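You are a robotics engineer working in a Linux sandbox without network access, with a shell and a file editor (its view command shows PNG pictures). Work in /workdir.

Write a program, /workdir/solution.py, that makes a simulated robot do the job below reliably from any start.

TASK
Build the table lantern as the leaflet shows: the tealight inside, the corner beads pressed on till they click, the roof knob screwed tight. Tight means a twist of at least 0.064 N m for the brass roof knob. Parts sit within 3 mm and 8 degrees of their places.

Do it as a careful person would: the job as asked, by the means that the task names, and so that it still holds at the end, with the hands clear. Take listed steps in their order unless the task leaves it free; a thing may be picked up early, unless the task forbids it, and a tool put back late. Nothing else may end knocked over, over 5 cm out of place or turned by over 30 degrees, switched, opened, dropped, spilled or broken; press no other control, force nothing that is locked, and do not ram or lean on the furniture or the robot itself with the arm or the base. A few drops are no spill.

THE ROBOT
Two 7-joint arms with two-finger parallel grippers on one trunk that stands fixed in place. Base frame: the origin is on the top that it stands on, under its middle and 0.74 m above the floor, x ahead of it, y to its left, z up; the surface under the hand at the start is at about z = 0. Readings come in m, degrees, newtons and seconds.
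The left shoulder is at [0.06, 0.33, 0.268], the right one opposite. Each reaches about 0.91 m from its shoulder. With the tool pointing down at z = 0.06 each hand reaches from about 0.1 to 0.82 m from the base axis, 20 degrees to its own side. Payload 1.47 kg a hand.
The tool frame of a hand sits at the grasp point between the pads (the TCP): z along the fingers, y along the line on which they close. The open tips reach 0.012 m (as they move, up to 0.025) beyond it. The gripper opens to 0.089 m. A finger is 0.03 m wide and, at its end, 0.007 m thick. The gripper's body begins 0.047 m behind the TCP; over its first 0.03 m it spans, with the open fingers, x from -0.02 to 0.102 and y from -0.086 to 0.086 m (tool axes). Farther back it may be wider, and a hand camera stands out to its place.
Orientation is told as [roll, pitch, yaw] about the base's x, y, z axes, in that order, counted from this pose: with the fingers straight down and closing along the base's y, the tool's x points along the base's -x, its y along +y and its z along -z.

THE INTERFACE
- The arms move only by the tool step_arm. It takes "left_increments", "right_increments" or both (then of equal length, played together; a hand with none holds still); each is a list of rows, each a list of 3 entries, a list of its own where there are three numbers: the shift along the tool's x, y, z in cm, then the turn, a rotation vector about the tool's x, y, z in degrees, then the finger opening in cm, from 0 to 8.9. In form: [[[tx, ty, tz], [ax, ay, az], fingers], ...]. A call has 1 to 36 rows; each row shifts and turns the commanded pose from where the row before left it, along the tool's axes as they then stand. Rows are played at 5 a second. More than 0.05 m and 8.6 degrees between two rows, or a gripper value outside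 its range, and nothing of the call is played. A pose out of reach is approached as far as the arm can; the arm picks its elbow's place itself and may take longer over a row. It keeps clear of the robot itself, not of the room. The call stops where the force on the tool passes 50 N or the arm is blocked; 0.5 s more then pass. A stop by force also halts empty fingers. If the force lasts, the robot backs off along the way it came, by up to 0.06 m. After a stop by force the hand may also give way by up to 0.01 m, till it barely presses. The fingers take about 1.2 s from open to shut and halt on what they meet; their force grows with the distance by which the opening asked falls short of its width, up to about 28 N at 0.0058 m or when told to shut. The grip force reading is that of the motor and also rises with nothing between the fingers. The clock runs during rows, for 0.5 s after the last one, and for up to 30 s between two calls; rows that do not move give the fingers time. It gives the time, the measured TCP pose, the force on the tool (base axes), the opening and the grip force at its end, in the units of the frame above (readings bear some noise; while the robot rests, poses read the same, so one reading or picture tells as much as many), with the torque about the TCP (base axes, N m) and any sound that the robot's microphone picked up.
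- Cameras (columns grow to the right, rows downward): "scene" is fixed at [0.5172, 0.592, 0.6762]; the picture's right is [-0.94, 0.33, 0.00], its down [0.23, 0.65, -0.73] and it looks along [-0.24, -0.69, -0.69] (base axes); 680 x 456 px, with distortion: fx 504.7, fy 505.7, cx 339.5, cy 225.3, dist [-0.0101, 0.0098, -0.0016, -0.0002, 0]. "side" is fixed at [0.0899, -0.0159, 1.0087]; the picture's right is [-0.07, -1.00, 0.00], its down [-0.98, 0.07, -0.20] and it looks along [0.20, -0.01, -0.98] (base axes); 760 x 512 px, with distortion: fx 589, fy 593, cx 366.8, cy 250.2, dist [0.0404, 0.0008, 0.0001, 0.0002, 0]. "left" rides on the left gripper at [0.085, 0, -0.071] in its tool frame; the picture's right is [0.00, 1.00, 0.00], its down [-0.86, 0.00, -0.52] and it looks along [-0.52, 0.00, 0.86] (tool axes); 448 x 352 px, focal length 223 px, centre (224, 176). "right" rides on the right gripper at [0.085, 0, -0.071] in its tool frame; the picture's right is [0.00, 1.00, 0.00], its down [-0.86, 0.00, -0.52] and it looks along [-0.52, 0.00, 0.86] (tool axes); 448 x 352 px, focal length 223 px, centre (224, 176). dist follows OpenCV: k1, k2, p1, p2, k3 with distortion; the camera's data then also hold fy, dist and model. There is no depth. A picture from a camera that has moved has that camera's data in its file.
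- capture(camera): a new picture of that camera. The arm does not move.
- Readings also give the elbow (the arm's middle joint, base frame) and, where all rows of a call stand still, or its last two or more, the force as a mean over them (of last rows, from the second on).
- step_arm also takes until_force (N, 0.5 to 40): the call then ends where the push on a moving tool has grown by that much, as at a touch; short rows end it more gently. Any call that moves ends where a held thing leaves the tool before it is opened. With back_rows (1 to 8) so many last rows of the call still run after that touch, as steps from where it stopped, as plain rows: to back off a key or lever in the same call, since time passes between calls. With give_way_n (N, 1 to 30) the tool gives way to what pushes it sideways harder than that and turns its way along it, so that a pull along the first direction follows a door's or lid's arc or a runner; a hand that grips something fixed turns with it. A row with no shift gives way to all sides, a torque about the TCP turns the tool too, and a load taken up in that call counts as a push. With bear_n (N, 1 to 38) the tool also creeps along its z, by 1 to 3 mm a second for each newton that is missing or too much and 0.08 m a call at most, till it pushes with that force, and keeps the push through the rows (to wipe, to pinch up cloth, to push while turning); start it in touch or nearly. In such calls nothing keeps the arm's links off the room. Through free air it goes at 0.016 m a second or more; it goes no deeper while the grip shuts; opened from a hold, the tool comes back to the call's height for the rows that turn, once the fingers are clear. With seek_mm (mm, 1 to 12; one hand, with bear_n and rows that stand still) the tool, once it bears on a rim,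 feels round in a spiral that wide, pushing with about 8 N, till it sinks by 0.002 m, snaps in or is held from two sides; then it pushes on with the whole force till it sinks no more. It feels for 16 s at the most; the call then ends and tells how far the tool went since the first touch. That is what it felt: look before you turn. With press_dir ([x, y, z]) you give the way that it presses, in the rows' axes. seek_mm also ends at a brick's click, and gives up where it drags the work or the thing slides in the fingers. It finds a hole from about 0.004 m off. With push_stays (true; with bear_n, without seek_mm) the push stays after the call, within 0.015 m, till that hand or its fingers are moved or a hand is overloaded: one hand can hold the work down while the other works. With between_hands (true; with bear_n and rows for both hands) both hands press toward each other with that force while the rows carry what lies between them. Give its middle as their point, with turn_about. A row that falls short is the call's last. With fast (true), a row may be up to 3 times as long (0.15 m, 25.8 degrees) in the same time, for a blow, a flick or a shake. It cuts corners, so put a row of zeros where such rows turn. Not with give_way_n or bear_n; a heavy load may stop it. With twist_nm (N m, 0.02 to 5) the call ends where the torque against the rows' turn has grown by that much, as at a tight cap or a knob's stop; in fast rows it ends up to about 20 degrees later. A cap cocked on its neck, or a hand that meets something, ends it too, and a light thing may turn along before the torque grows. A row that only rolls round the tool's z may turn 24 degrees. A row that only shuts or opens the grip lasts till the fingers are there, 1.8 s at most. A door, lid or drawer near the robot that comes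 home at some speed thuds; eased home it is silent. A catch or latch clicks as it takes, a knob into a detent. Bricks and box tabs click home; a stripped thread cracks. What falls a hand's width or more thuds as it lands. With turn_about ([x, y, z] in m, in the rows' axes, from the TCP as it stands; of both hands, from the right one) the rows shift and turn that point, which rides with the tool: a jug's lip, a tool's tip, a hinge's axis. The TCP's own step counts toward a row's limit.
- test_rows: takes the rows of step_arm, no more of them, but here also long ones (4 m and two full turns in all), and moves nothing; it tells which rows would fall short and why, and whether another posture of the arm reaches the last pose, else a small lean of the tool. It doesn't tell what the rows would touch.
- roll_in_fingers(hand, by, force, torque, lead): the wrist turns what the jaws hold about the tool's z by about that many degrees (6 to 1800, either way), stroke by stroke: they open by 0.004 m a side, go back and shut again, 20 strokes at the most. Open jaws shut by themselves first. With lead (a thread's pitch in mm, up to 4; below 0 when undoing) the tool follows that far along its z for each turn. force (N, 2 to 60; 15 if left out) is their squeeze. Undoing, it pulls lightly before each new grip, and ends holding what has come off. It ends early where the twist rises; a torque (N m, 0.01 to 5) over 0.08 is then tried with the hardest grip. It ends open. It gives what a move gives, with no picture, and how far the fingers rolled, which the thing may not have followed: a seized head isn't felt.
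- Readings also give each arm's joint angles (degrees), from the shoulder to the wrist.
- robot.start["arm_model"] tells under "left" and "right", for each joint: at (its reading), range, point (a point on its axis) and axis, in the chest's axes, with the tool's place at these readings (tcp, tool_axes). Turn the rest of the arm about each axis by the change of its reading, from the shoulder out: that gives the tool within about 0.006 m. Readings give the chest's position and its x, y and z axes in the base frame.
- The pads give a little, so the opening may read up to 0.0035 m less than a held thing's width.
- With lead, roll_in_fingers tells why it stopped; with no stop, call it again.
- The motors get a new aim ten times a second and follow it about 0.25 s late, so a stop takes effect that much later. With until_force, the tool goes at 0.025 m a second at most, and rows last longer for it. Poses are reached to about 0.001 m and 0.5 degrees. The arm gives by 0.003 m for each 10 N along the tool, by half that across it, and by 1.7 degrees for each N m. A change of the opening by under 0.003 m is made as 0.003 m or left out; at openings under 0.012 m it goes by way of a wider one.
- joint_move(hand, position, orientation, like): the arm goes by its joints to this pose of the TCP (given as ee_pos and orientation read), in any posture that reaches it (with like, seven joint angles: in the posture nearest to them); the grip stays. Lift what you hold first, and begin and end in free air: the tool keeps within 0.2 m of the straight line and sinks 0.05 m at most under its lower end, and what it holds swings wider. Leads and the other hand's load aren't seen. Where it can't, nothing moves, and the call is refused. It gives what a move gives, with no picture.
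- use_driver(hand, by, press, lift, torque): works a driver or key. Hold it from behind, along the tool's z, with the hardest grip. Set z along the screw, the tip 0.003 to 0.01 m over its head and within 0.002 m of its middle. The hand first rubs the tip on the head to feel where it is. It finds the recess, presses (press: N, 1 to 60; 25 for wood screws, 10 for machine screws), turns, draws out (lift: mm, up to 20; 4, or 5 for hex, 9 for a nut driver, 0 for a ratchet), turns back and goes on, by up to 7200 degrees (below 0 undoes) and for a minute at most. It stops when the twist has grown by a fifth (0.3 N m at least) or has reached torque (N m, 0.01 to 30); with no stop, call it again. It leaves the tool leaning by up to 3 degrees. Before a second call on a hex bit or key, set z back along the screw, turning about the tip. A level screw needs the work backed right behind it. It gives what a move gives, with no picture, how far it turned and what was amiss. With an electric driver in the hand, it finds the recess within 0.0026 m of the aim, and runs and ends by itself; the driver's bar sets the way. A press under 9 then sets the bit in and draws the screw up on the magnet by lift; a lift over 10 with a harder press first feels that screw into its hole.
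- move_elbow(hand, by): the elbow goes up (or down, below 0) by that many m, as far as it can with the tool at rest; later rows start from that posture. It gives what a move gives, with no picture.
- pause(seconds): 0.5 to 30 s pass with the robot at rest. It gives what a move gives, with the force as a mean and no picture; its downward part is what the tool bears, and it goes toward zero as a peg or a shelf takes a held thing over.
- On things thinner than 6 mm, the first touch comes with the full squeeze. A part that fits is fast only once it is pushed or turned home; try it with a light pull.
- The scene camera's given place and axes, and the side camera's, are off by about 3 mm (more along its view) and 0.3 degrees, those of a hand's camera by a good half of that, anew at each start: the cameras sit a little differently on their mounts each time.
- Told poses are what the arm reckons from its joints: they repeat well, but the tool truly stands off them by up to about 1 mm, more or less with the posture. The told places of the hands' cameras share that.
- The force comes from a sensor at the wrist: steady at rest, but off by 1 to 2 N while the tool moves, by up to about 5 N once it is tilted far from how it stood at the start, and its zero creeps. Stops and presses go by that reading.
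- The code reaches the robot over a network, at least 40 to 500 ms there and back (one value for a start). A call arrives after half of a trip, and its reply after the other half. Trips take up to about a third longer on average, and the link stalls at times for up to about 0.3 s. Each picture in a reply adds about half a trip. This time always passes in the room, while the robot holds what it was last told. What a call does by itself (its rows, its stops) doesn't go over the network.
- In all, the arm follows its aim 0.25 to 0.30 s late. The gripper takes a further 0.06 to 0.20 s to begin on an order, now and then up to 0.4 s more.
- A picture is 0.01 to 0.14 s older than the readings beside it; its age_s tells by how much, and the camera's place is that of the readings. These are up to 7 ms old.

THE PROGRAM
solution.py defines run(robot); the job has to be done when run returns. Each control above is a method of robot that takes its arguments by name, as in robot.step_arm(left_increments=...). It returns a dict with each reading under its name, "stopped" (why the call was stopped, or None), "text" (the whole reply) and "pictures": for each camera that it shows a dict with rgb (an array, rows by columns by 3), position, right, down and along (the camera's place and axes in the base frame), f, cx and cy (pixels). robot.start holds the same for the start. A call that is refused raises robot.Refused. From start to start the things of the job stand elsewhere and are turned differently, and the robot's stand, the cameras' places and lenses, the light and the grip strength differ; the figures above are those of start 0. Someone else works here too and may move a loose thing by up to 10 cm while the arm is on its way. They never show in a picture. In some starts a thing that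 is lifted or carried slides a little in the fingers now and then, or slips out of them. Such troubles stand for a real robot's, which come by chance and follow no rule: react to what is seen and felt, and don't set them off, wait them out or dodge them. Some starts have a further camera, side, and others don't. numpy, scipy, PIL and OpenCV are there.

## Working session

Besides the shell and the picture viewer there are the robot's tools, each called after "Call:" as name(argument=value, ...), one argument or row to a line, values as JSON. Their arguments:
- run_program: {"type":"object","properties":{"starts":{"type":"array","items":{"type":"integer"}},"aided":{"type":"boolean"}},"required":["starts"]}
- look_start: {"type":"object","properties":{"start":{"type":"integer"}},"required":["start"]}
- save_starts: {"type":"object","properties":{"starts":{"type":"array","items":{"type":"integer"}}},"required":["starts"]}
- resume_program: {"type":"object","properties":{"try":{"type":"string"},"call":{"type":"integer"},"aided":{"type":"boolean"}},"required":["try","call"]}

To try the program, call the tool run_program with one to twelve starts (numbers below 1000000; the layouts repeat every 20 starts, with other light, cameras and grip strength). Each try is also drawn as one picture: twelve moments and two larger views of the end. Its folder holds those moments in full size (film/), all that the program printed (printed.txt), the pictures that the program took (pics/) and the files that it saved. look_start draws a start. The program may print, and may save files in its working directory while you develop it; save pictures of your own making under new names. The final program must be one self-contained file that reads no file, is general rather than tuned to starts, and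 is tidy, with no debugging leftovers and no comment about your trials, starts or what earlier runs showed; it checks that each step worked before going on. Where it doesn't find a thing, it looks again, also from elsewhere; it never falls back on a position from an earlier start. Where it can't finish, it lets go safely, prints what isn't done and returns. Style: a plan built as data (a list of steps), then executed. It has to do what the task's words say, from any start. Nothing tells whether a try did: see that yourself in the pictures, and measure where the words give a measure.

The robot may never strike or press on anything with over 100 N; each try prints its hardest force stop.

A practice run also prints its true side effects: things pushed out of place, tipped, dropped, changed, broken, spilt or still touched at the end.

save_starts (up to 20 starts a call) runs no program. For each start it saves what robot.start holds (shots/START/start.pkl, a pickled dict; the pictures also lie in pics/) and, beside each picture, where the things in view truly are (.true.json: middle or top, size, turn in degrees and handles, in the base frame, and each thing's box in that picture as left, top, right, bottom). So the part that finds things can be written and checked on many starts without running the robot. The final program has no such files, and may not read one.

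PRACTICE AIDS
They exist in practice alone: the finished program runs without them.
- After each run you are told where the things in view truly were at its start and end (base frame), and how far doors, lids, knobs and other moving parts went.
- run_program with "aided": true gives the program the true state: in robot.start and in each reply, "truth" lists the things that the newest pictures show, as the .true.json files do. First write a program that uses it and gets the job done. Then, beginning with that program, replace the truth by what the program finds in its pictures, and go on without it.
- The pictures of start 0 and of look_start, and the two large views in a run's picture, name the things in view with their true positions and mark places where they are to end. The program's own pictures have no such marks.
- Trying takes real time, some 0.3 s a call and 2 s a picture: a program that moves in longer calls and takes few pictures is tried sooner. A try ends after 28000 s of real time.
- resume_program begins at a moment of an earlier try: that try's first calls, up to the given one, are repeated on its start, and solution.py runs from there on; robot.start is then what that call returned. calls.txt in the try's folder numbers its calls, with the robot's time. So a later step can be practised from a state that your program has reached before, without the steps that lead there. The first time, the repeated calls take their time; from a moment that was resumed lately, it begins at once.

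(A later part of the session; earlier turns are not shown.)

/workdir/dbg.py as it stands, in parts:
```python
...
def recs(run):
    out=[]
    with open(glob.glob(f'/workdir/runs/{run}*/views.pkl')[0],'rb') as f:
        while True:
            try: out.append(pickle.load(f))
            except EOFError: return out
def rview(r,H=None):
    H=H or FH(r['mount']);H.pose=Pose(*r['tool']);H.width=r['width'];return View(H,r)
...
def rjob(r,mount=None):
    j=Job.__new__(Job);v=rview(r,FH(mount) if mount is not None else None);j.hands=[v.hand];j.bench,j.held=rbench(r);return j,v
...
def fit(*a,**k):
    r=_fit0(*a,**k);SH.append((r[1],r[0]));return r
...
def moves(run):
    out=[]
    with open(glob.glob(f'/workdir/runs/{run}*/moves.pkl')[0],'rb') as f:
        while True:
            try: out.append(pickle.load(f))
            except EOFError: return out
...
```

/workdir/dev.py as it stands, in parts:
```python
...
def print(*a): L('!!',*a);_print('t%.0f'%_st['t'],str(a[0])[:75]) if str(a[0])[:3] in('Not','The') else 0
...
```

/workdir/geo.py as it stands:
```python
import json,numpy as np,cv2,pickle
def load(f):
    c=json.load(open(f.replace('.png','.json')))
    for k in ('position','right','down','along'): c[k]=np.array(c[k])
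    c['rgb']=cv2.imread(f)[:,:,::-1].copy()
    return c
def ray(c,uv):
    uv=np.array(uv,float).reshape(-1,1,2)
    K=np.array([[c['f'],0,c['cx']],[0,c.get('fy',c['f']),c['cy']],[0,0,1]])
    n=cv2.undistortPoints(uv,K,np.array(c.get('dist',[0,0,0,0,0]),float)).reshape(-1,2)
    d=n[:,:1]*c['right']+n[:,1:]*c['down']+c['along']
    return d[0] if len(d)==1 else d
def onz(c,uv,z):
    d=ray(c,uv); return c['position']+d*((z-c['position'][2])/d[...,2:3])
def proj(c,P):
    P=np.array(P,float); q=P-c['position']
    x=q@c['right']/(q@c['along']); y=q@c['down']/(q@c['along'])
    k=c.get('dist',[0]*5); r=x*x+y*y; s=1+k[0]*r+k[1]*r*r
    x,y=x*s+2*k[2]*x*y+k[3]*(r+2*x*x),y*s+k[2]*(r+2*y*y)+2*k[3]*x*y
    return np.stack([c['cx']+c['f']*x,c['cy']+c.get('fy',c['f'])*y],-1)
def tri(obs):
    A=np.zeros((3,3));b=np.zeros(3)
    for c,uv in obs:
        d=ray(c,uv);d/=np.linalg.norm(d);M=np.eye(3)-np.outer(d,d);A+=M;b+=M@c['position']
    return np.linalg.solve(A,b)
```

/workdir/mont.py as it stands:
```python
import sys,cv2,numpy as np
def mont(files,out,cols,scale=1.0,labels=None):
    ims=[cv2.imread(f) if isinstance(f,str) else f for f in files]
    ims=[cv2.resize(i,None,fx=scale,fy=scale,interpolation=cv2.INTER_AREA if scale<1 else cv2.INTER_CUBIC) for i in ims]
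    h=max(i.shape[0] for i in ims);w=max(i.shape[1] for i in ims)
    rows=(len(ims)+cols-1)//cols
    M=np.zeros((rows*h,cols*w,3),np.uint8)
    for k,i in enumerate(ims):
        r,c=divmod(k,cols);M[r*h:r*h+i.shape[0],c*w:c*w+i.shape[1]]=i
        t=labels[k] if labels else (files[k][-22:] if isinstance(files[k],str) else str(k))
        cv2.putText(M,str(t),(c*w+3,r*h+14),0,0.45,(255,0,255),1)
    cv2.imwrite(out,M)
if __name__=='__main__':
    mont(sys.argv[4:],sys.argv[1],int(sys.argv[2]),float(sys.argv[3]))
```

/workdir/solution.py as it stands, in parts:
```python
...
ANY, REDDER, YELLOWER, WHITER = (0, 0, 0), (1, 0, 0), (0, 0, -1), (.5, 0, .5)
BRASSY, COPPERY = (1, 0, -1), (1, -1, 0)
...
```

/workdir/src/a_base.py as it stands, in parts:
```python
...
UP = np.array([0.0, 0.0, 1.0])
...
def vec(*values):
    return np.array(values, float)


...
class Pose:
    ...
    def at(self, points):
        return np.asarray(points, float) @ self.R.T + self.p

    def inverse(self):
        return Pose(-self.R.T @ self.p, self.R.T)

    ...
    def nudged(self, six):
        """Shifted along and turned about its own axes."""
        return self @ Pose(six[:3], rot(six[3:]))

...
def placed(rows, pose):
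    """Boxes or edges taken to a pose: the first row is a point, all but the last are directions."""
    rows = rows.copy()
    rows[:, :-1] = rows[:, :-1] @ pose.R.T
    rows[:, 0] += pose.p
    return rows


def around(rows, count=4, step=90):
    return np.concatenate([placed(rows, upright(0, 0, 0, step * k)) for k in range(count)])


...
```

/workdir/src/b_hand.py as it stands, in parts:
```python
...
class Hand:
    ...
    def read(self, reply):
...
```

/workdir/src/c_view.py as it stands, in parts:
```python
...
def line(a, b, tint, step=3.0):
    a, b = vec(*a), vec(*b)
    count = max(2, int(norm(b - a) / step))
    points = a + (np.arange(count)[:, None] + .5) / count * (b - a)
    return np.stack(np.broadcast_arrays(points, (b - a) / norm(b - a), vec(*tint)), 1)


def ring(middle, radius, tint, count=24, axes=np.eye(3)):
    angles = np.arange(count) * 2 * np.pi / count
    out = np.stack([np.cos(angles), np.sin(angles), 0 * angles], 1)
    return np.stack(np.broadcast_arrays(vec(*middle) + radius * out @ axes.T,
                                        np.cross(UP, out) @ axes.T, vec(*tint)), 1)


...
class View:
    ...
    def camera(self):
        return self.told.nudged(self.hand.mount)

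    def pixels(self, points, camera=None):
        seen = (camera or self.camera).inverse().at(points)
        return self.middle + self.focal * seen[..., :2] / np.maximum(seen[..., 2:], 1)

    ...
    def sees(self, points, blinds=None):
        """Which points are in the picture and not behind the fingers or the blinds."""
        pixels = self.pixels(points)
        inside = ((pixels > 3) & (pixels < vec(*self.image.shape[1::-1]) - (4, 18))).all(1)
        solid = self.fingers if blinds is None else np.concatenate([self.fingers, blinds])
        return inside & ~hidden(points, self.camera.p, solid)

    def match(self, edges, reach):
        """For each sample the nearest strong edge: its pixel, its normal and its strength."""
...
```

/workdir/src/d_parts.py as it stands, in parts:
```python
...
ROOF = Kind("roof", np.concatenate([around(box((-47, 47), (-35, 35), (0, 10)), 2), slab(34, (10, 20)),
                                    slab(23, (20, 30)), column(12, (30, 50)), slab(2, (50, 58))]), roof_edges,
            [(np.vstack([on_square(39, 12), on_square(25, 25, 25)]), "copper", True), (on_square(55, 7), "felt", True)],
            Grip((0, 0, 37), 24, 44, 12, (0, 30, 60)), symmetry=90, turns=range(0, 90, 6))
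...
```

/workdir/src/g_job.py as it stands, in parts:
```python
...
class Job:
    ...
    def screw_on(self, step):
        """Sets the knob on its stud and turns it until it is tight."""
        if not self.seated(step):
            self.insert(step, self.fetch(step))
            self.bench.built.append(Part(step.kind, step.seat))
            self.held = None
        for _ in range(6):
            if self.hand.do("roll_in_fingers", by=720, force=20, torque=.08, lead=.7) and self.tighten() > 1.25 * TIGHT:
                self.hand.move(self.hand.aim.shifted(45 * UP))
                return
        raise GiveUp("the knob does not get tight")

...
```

View /workdir/v/a.png

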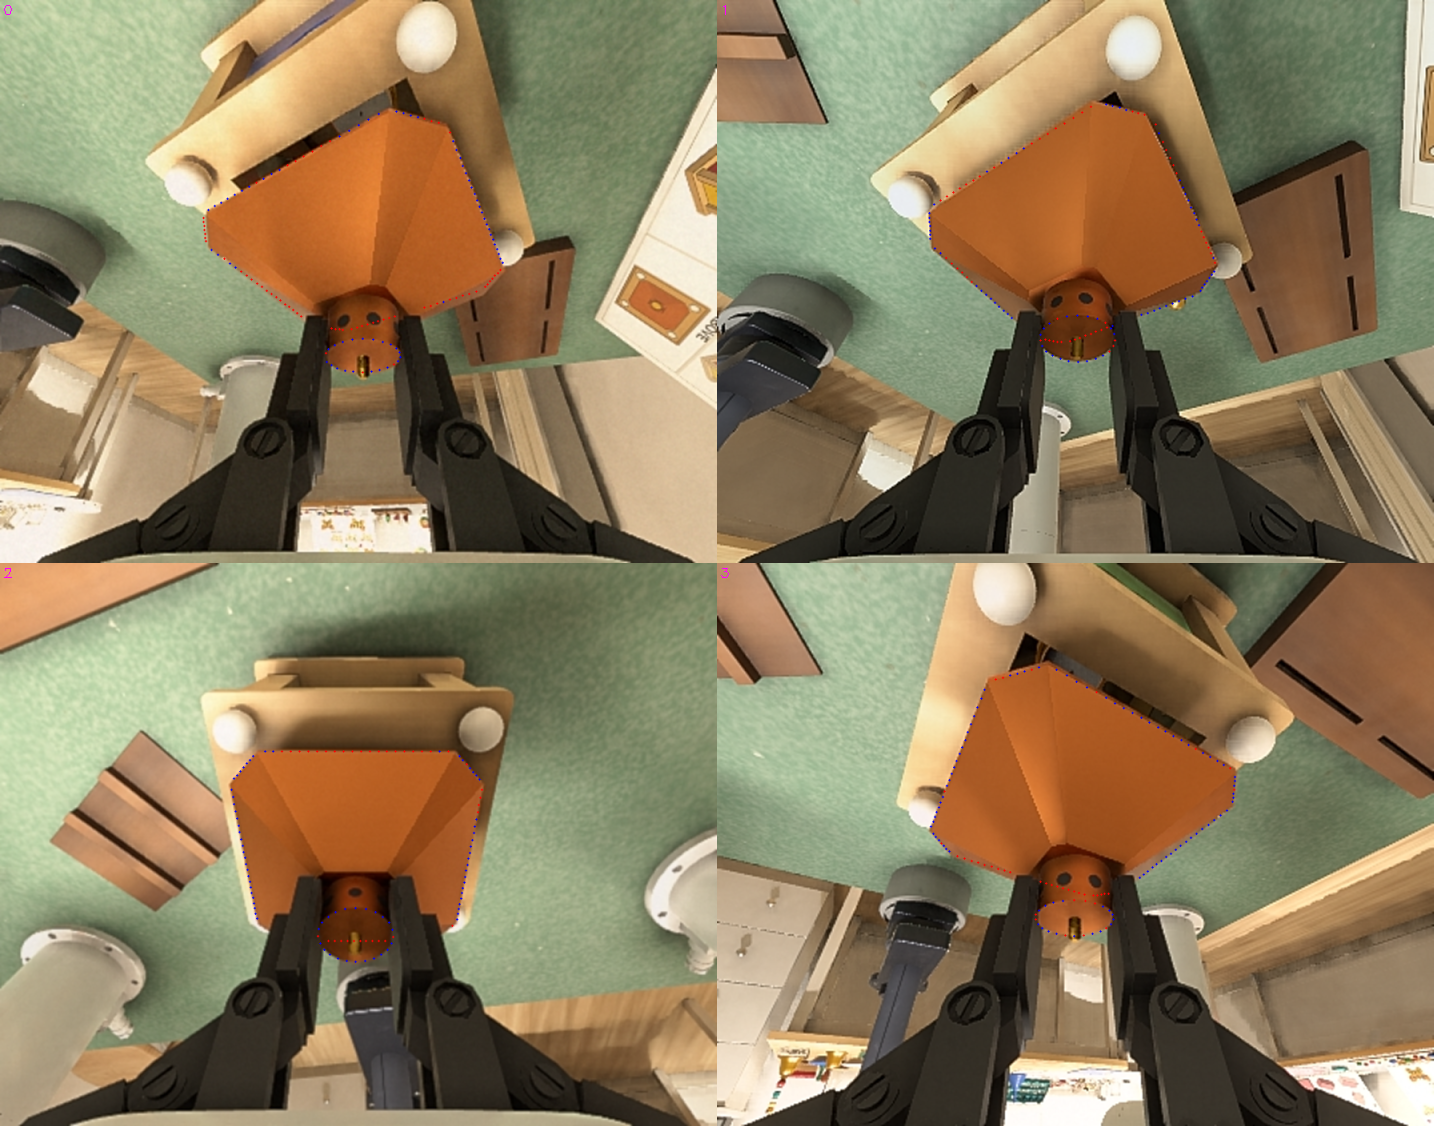

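```bash
cd /workdir && grep lower v/r50.txt; cat > t.py <<'E'
exec(open('dbg.py').read())
from scipy.optimize import least_squares
D=[]
for s in (41,42,43,45,46,47,49,50):
    R=recs('027_start%d'%s)
    rs=[r for r in R if r['tag'].startswith('roof') and not r['held'] and r['tool'][0][2]<190][:2]
    j,v=rjob(rs[1]);p=[p for p in j.bench.loose if p.kind is ROOF][0].pose
    D.append(([rview(r) for r in rs],p))
def model(q):
    a,c,ze,zc,rc=q
    def edges(eye):
        eave=around(np.concatenate([line((a,1-c,ze),(a,c-1,ze),COPPERY,c/12.1*1.0),line((a-1,c+1,ze),(c+1,a-1,ze),COPPERY,(a-c-2)*1.414/6.1)]))
        n=np.cross(eave[:,1],UP)*.65+.76*UP
        return np.concatenate([eave[((eye-eave[:,0])*n).sum(1)>3],ring((0,0,zc),rc,ANY)])
    return edges
q=vec(47,35,7.3,50,12)
for it in range(3):
    M=[];P=[]
    for k,(views,p) in enumerate(D):
        p,sh=fit(model(q),p,views,(3,3,0,0,0,3));P.append(p)
        for v in views:
            eye=p.inverse().at(v.camera.p);E=model(q)(eye);vis=v.sees(p.at(E[:,0]));px,out,st=v.match(placed(E,p),1.5)
            dE=[]
            for i in range(5):
                E2=model(q+1e-4*np.eye(5)[i])(eye);dE.append((E2[:,0]-E[:,0])/1e-4 if len(E2)==len(E) else 0*E[:,0])
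            ok=vis&(st>8);M.append((k,v,E[ok,0],np.array(dE)[:,ok],px[ok],out[ok]))
    def f(x):
        return np.concatenate([((v.pixels(P[k].nudged((*x[6+3*k:8+3*k],0,0,0,x[8+3*k])).at(E+np.tensordot(x[:5],dE,1)))-px)*out).sum(1)+x[5] for k,v,E,dE,px,out in M])
    r=least_squares(f,np.zeros(6+3*len(D)),loss='cauchy',f_scale=.3);q=q+r.x[:5];print(q,r.x[5],np.median(abs(r.fun)))
E
python t.py
```

```text
 905 lower 7.2 off [-0.2 0.9] 
 912 lower 7.1 off [-0.04 0.46] 
 919 lower 6.5 off [-0.45 0.21] 
 926 lower 6.2 off [ 0.16 -0.07] 
 934 lower 6.4 off [-0.27 -0.3 ] 
 941 lower 1.3 off [0.49 0.6 ] 
[46.85 34.84  8.71 51.17 11.81] 0.2871211857951768 0.19535970591636137
[46.77 34.81  9.34 51.55 11.84] 0.23908773442116396 0.1942965011498038
[46.78 34.81  9.37 51.56 11.84] 0.2231243446717682 0.1923867794509896
```

```bash
cd /workdir && python - <<'E'
s=open('t.py').read()
s=s.replace("a,c,ze,zc,rc=q","a,c,ze,zc,rc,zl=q").replace("        return np.concatenate([eave[","        eave[((eye-eave[:,0])*np.cross(eave[:,1],UP)).sum(1)>0,0,2]=zl\n        return np.concatenate([eave[")
s=s.replace("q=vec(47,35,7.3,50,12)","q=vec(47,35,9,51,12,8)").replace("range(5)","range(6)").replace("np.eye(5)","np.eye(6)").replace("x[6+3*k:8+3*k]","x[7+3*k:9+3*k]").replace("x[8+3*k]","x[9+3*k]").replace("x[:5]","x[:6]").replace("x[5]","x[6]").replace("6+3*len","7+3*len")
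open('t.py','w').write(s)
E
python t.py
```

```text
[46.59 34.74  9.7  51.64 11.8   8.96] 0.29156079575314414 0.18613701270948738
[46.62 34.75  9.68 51.63 11.8   8.94] 0.27253794337803366 0.185831493029034
[46.62 34.75  9.69 51.63 11.81  8.95] 0.26893811551652913 0.1841772170328862
```

```bash
cd /workdir && cat > t.py <<'E'
exec(open('dbg.py').read())
import re
for s in (42,47,49,50):
    run='027_start%d'%s
    L=[l for l in open(f'runs/{run}/log.txt') if 'rolled' in l];print(s,[(l.split()[0],l.split('rolled: ')[1].split()[0]) for l in L])
    t0=float(L[2].split()[0])
    print(' '.join(('%s%.2f'%({'rest':'i','grip':'g','bear_n':''}[[k for k in ('bear_n','rest','grip') if k in m['k']][0]],m['T'][2])+('(%.1f,%.1f)'%(m['F'][2],m['w']) if 'bear_n' in m['k'] else '')) for m in moves(run) if m['t']>t0 and set(m['k'])&{'rest','grip','bear_n'}))
    R=recs(run);print([ (round(r['t']),[t['yaw'] for t in r['truth'] if t['name'] in('lantern base','copper roof')]) for r in R[-1:]])
E
python t.py; ls runs/027_start42; tail -30 runs/027_start42/calls.txt | cut -c1-200 | head -12; cat runs/027_start42/printed.txt | tail -3
```

```text
42 [('963', '720.0'), ('1012', '720.0'), ('1068', '700.0'), ('1111', '2.0')]
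g-0.01 i-0.01 i-0.01 i-0.01 g-0.01 0.05(8.5,19.5) 0.09(8.0,19.5) 0.07(8.0,19.5) 0.08(8.5,19.5) 0.10(9.9,19.5) 0.08(6.9,19.5) 0.05(7.8,19.5) 0.09(9.1,19.5) 0.06(6.8,20.1) 0.07(8.9,20.1) 0.06(7.0,19.5) 0.05(8.9,19.5) 0.03(7.0,19.5) g-0.02 g-0.02 i-0.02 i-0.02 i-0.02 g-0.02 0.09(8.3,19.5) 0.14(8.3,19.2) g-0.02 g-0.02 g-0.02
[(911, [-5.0, -6.0])]
47 [('962', '720.0'), ('1010', '720.0'), ('1066', '672.0')]
g0.00 i0.00 i0.00 i-0.01 g-0.01 0.06(8.6,20.0) 0.07(8.7,20.0) 0.01(6.5,19.6) 0.02(6.8,19.6) 0.04(8.7,19.6) 0.08(9.0,19.6) 0.09(8.8,19.6) 0.08(6.3,19.6) 0.15(7.7,19.6) 0.15(8.6,19.6) g-0.01 g-0.02 g-0.02
[(918, [-93.0, -3.0])]
49 [('1010', '720.0'), ('1060', '720.0'), ('1116', '673.0')]
g-0.01 i-0.01 i-0.02 i-0.02 g-0.02 0.03(7.8,19.6) 0.04(10.1,19.6) 0.06(10.2,19.6) 0.11(5.8,19.6) 0.07(10.1,19.2) 0.09(10.3,19.6) 0.08(6.4,19.6) g-0.02 g-0.02 g-0.01
[(966, [80.0, 170.0])]
50 [('1021', '720.0'), ('1071', '720.0'), ('1128', '670.0')]
g-0.03 i-0.02 i-0.03 i-0.02 g-0.03 0.03(8.6,19.4) 0.08(8.2,19.4) 0.08(7.8,19.4) g-0.02 g-0.03 g-0.03
[(975, [-91.0, 179.0])]
calls.txt
film
film.png
log.txt
moves.pkl
pics
printed.txt
solution.py
views.pkl
538 1072.9 s step_arm
539 1074.6 s step_arm
540 1076.0 s step_arm
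541 1077.7 s step_arm
542 1079.4 s step_arm
543 1081.0 s step_arm
544 1082.7 s step_arm
545 1084.4 s step_arm
546 1086.1 s step_arm
547 1087.7 s step_arm
548 1089.4 s step_arm
549 1091.1 s step_arm
t1132 The lantern is built.
```

```bash
cd /workdir && ls && wc -l src/*.py
```

```text
att.py
dbg.py
dev.py
ds.py
e1.py
e10.py
e11.py
e12.py
e13.py
e14.py
e15.py
e16.py
e2.py
e3.py
e4.py
e5.py
e6.py
e7.py
e8.py
e9.py
geo.py
held.pkl
hs.py
lg.sh
lib0.py
m1.py
m1b.py
m1c.py
mk.sh
mont.py
pics
runs
shots
solution.py
src
start0
t.py
t1.py
t10.py
t11.py
t12.py
t13.py
t14.py
t15.py
t16.py
t17.py
t18.py
t19.py
t2.py
t3.py
t4.py
t5.py
t6.py
t7.py
t8.py
t9.py
tl.sh
tr.py
v
vis.py
x0.py
  178 src/a_base.py
  129 src/b_hand.py
  211 src/c_view.py
  176 src/d_parts.py
   58 src/e_find.py
  130 src/f_bench.py
  455 src/g_job.py
 1337 total
```

```bash
cd /workdir && cat src/a_base.py src/b_hand.py
```

```text
"""Builds the table lantern as its leaflet shows.

Lengths are in millimetres and angles in degrees, in the robot's base frame.
"""
import functools
from collections.abc import Callable
from dataclasses import dataclass

import cv2
import numpy as np

# ---------------------------------------------------------------- geometry

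UP = np.array([0.0, 0.0, 1.0])
TOOL_DOWN = np.diag([-1.0, 1.0, -1.0])


class Trouble(Exception):
    """A step did not work out as planned."""


class Missing(Trouble):
    """A part is not where it was."""

    def __init__(self, part):
        super().__init__(f"the {part.kind.name} is not where it was")
        self.part = part


class GiveUp(Trouble):
    """Trying again will not help."""


def vec(*values):
    return np.array(values, float)


def norm(v):
    return float(np.linalg.norm(v))


def lattice(xs, ys, zs):
    return np.stack(np.meshgrid(xs, ys, zs), -1).reshape(-1, 3).astype(float)


def rot(turn):
    """The rotation matrix of a rotation vector."""
    return cv2.Rodrigues(np.radians(np.asarray(turn, float)))[0]


def turn_of(R):
    """The rotation vector of a rotation matrix that turns by less than half a turn."""
    sine = vec(R[2, 1] - R[1, 2], R[0, 2] - R[2, 0], R[1, 0] - R[0, 1]) / 2
    return sine / max(norm(sine), 1e-12) * np.degrees(np.arctan2(norm(sine), (np.trace(R) - 1) / 2))


def rz(angle):
    c, s = np.cos(np.radians(angle)), np.sin(np.radians(angle))
    return np.array([[c, -s, 0], [s, c, 0], [0, 0, 1]])


def heading(v):
    return float(np.degrees(np.arctan2(v[1], v[0])))


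def wrap(angle, period=360):
    return (angle + period / 2) % period - period / 2


class Pose:
    """A place p and axes R; a @ b chains two poses."""

    def __init__(self, p=(0, 0, 0), R=None):
        self.p = np.array(p, float)
        self.R = np.eye(3) if R is None else R

    def __matmul__(self, other):
        return Pose(self.at(other.p), self.R @ other.R)

    def at(self, points):
        return np.asarray(points, float) @ self.R.T + self.p

    def inverse(self):
        return Pose(-self.R.T @ self.p, self.R.T)

    def shifted(self, by):
        return Pose(self.p + by, self.R)

    def at_height(self, z):
        return Pose((self.p[0], self.p[1], z), self.R)

    def nudged(self, six):
        """Shifted along and turned about its own axes."""
        return self @ Pose(six[:3], rot(six[3:]))

    def near(self, other, shift, turn):
        cosine = (np.trace(self.R.T @ other.R) - 1) / 2
        return norm(self.p - other.p) <= shift and cosine >= np.cos(np.radians(turn))

    @property
    def yaw(self):
        return heading(self.R[:, 1]) - 90


def upright(x, y, z=0.0, yaw=0.0):
    return Pose((x, y, z), rz(yaw))


def tool_down(x, y, z, yaw):
    return Pose((x, y, z), rz(yaw) @ TOOL_DOWN)


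# A solid is an array of boxes; each box is its middle, its three axes and its half sizes.

def box(xs, ys, zs):
    ends = np.array([xs, ys, zs], float)
    return np.vstack([ends.mean(1), np.eye(3), abs(ends[:, 1] - ends[:, 0]) / 2])[None]


def column(radius, zs):
    slab = box((-.97 * radius, .97 * radius), (-.45 * radius, .45 * radius), zs)
    return around(slab, 4, 45)


def placed(rows, pose):
    """Boxes or edges taken to a pose: the first row is a point, all but the last are directions."""
    rows = rows.copy()
    rows[:, :-1] = rows[:, :-1] @ pose.R.T
    rows[:, 0] += pose.p
    return rows


def around(rows, count=4, step=90):
    return np.concatenate([placed(rows, upright(0, 0, 0, step * k)) for k in range(count)])


def corners(block):
    return block[0] + (lattice((-1, 1), (-1, 1), (-1, 1)) * block[4]) @ block[1:4]


def heights(solid):
    """How low and how high each box reaches."""
    reach = (abs(solid[:, 1:4, 2]) * solid[:, 4]).sum(1)
    return solid[:, 0, 2] - reach, solid[:, 0, 2] + reach


def gap(solid, other):
    """The gap between two solids, below zero where they overlap."""
    a, b = np.broadcast_arrays(solid[:, None], other[None])
    ways = np.cross(a[:, :, 1:4, None], b[:, :, None, 1:4]).reshape(*a.shape[:2], 9, 3)
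    ways = np.concatenate([a[:, :, 1:4], b[:, :, 1:4], ways], 2)
    length = np.linalg.norm(ways, axis=3)
    apart = abs(ways @ (b - a)[:, :, 0, :, None])
    for c in (a, b):
        apart -= abs(ways @ c[:, :, 1:4].swapaxes(2, 3)) @ c[:, :, 4, :, None]
    return np.where(length > .01, apart[..., 0] / np.maximum(length, .01), -np.inf).max(2).min(initial=np.inf)


def grown(solid, by):
    solid = solid.copy()
    solid[:, 4] += by
    return solid


def inside(points, solid):
    local = np.einsum("bij,pbj->pbi", solid[:, 1:4], points[:, None] - solid[:, 0])
    return (abs(local) < solid[:, 4]).all(2).any(1)


def hidden(points, eye, solid):
    """Which points the solid hides from the eye."""
    axes, half = solid[:, 1:4], solid[:, 4]
    start = np.einsum("bij,bj->bi", axes, eye - solid[:, 0])
    way = np.einsum("bij,pj->pbi", axes, points - eye) + 1e-9
    a, b = (-half - start) / way, (half - start) / way
    enter, leave = np.minimum(a, b).max(2), np.maximum(a, b).min(2)
    short_of_point = 1 - 3 / np.linalg.norm(points - eye, axis=1)[:, None]
    return ((enter < leave) & (leave > 0) & (enter < short_of_point)).any(1)


# ---------------------------------------------------------------- the hands

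OPEN, PAD = 88.9, 18.0
ROW_SHIFT, ROW_TURN, MOST_ROWS = 48.0, 8.3, 36
SCATTER, TRUST = vec(.7, .7, .7, .4, .4, .4), vec(.25, .25, .25, .08, .08, .08)
SHOULDER_Z, TOOL_LENGTH, WRIST_OFFSET, SPAN = 268.0, 247.0, 76.0, (114.0, 641.0)


def tip_reach(opening):
    """How far the finger tips reach beyond the TCP; they swing forward as they close."""
    return np.sqrt(55.0 ** 2 - ((opening - 18) / 2) ** 2) - 30


def fingers(opening):
    tip, half = tip_reach(opening), opening / 2
    return around(np.concatenate([box((-16, 16), (half, half + 7.5), (tip - 22, tip)),
                                  box((-16, 16), (half, half + 14), (tip - 42, tip - 22)),
                                  box((-18, 18), (max(half - 8, .7 * half), half + 28), (tip - 58, tip - 42)),
                                  box((-18, 18), (.6 * half, .25 * opening + 65), (-85, tip - 58))]), 2, 180)


def gripper(opening):
    """The gripper with its camera as a solid in the tool's frame."""
    return np.concatenate([fingers(opening),
                           box((-24, 24), (-52, 52), (-85, -47)),
                           box((-36, 36), (-55, 55), (-130, -85)),
                           box((-45, 45), (-55, 55), (-250, -130)),
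                           box((-62, -35), (-18, 18), (-122, -80)),
                           box((68, 103), (-20, 20), (-110, -58))])


class Hand:
    """One arm with its gripper and camera. Its aim is the pose that was last commanded."""

    def __init__(self, robot, side):
        self.robot, self.side = robot, side
        self.sign = 1 if side == "left" else -1
        self.shoulder = vec(60, 330 * self.sign, SHOULDER_Z)
        self.mount, self.calibrated, self.heard = np.zeros(6), False, ""
        self.barred = []    # poses that have turned out to be beyond it
        self.read(robot.start)
        self.aim, self.grip = self.pose, min(self.width, OPEN)

    def read(self, reply):
        roll, pitch, yaw = reply[self.side + "_orientation"]
        self.pose = Pose(1000 * np.array(reply[self.side + "_ee_pos"]),
                         rz(yaw) @ rot((0, pitch, 0)) @ rot((roll, 0, 0)) @ TOOL_DOWN)
        self.width = 1000 * reply[self.side + "_width"]
        self.twist = reply[self.side + "_ft_torque"][2]
        self.joints = reply[self.side + "_joint angles"]
        self.elbow = 1000 * np.array(reply[self.side + "_elbow"])
        self.heard += str(reply.get("heard", ""))
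        self.reply = reply

    def wrist(self, pose):
        """The angle of the last joint at a pose, with the elbow straight up."""
        return wrap(self.sign * (pose.yaw - heading(pose.p - self.shoulder)) - 180)

    def margin(self, pose):
        """How far a pose lies within the arm's reach."""
        axis = pose.R[:, 2]
        out = pose.p - TOOL_LENGTH * axis - self.shoulder
        across = out - axis * (out @ axis)
        span = norm(out - WRIST_OFFSET * across / norm(across))
        beside_shoulder = norm((pose.p - 200 * axis - self.shoulder)[:2])
        return min(span - SPAN[0], SPAN[1] - span, beside_shoulder - 172)

    def polar(self, pose, wrist):
        """A pose as numbers that blend into a path round the shoulder, short of the wrist's stop."""
        out = pose.p - self.shoulder
        yaw = heading(out) + self.sign * (wrist + 180)
        return np.r_[norm(out[:2]), heading(out), out[2], yaw, turn_of(rz(-yaw) @ pose.R @ TOOL_DOWN)]

    def from_polar(self, radius, bearing, height, yaw, *tilt):
        return Pose(self.shoulder + rz(bearing) @ (radius, 0, height), rz(yaw) @ rot(tilt) @ TOOL_DOWN)

    def path(self, way, shift=ROW_SHIFT):
        """The poses, one to a row, that lead from the aim through those of a way."""
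        wrist = self.joints[6] + wrap(self.wrist(self.aim) - self.joints[6])
        a, poses = self.polar(self.aim, wrist), []
        for pose in way:
            turn = wrap(self.wrist(pose) - wrist)
            wrist = wrist + turn if abs(turn) < 20 else self.wrist(pose)
            b = self.polar(pose, wrist)
            length = norm((b - a)[:3] * (1, np.radians(max(a[0], b[0])), 1))
            count = int(np.ceil(max(1, length / shift, norm((b - a)[3:]) / ROW_TURN)))
            poses += [self.from_polar(*c) for c in np.linspace(a, b, count + 1)[1:]]
            a = b
        return poses

    def rows(self, poses):
        steps = [a.inverse() @ b for a, b in zip([self.aim] + poses, poses)]
        return [[(step.p / 10).tolist(), np.round(turn_of(step.R), 6).tolist(), self.grip / 10] for step in steps]

    def reaches(self, way):
        poses = self.path(way)
        rows = self.rows(poses[::-1 - len(poses) // MOST_ROWS][::-1])
        return "every row is in reach" in self.robot.test_rows(**{self.side + "_increments": rows})["text"]

    def move(self, *way, grip=None, shift=ROW_SHIFT, rest=0, **options):
        """Goes through the poses; gives why the arm stopped early, or None."""
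        self.grip = self.grip if grip is None else float(np.clip(grip, 0, OPEN))
        poses = self.path(way or [self.aim], shift)
        poses += poses[-1:] * rest
        rows, stopped = self.rows(poses), None
        while rows and not stopped:
            self.read(self.robot.step_arm(**{self.side + "_increments": rows[:MOST_ROWS]}, **options))
            rows, stopped = rows[MOST_ROWS:], self.reply["stopped"]
        aim = poses[-1]
        if stopped:
            aim = min(self.path(way or [self.aim], .3), key=lambda pose: norm(pose.p - self.pose.p))
        if aim.near(self.pose, 10, 10):
            miss = aim.inverse() @ self.pose
            miss = np.r_[miss.p, turn_of(miss.R)]
            self.aim = aim.nudged(miss - np.clip(miss, -SCATTER, SCATTER) * (1 - TRUST * bool(way)))
        else:
            self.aim = self.pose
        return stopped

    def do(self, control, **arguments):
        """Uses one of the robot's own controls on this hand; gives why it stopped."""
        self.read(getattr(self.robot, control)(hand=self.side, **arguments))
        self.aim = self.pose
        return self.reply["stopped"]

    def look(self):
        return View(self, self.robot.capture(camera=self.side)["pictures"][self.side])
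```

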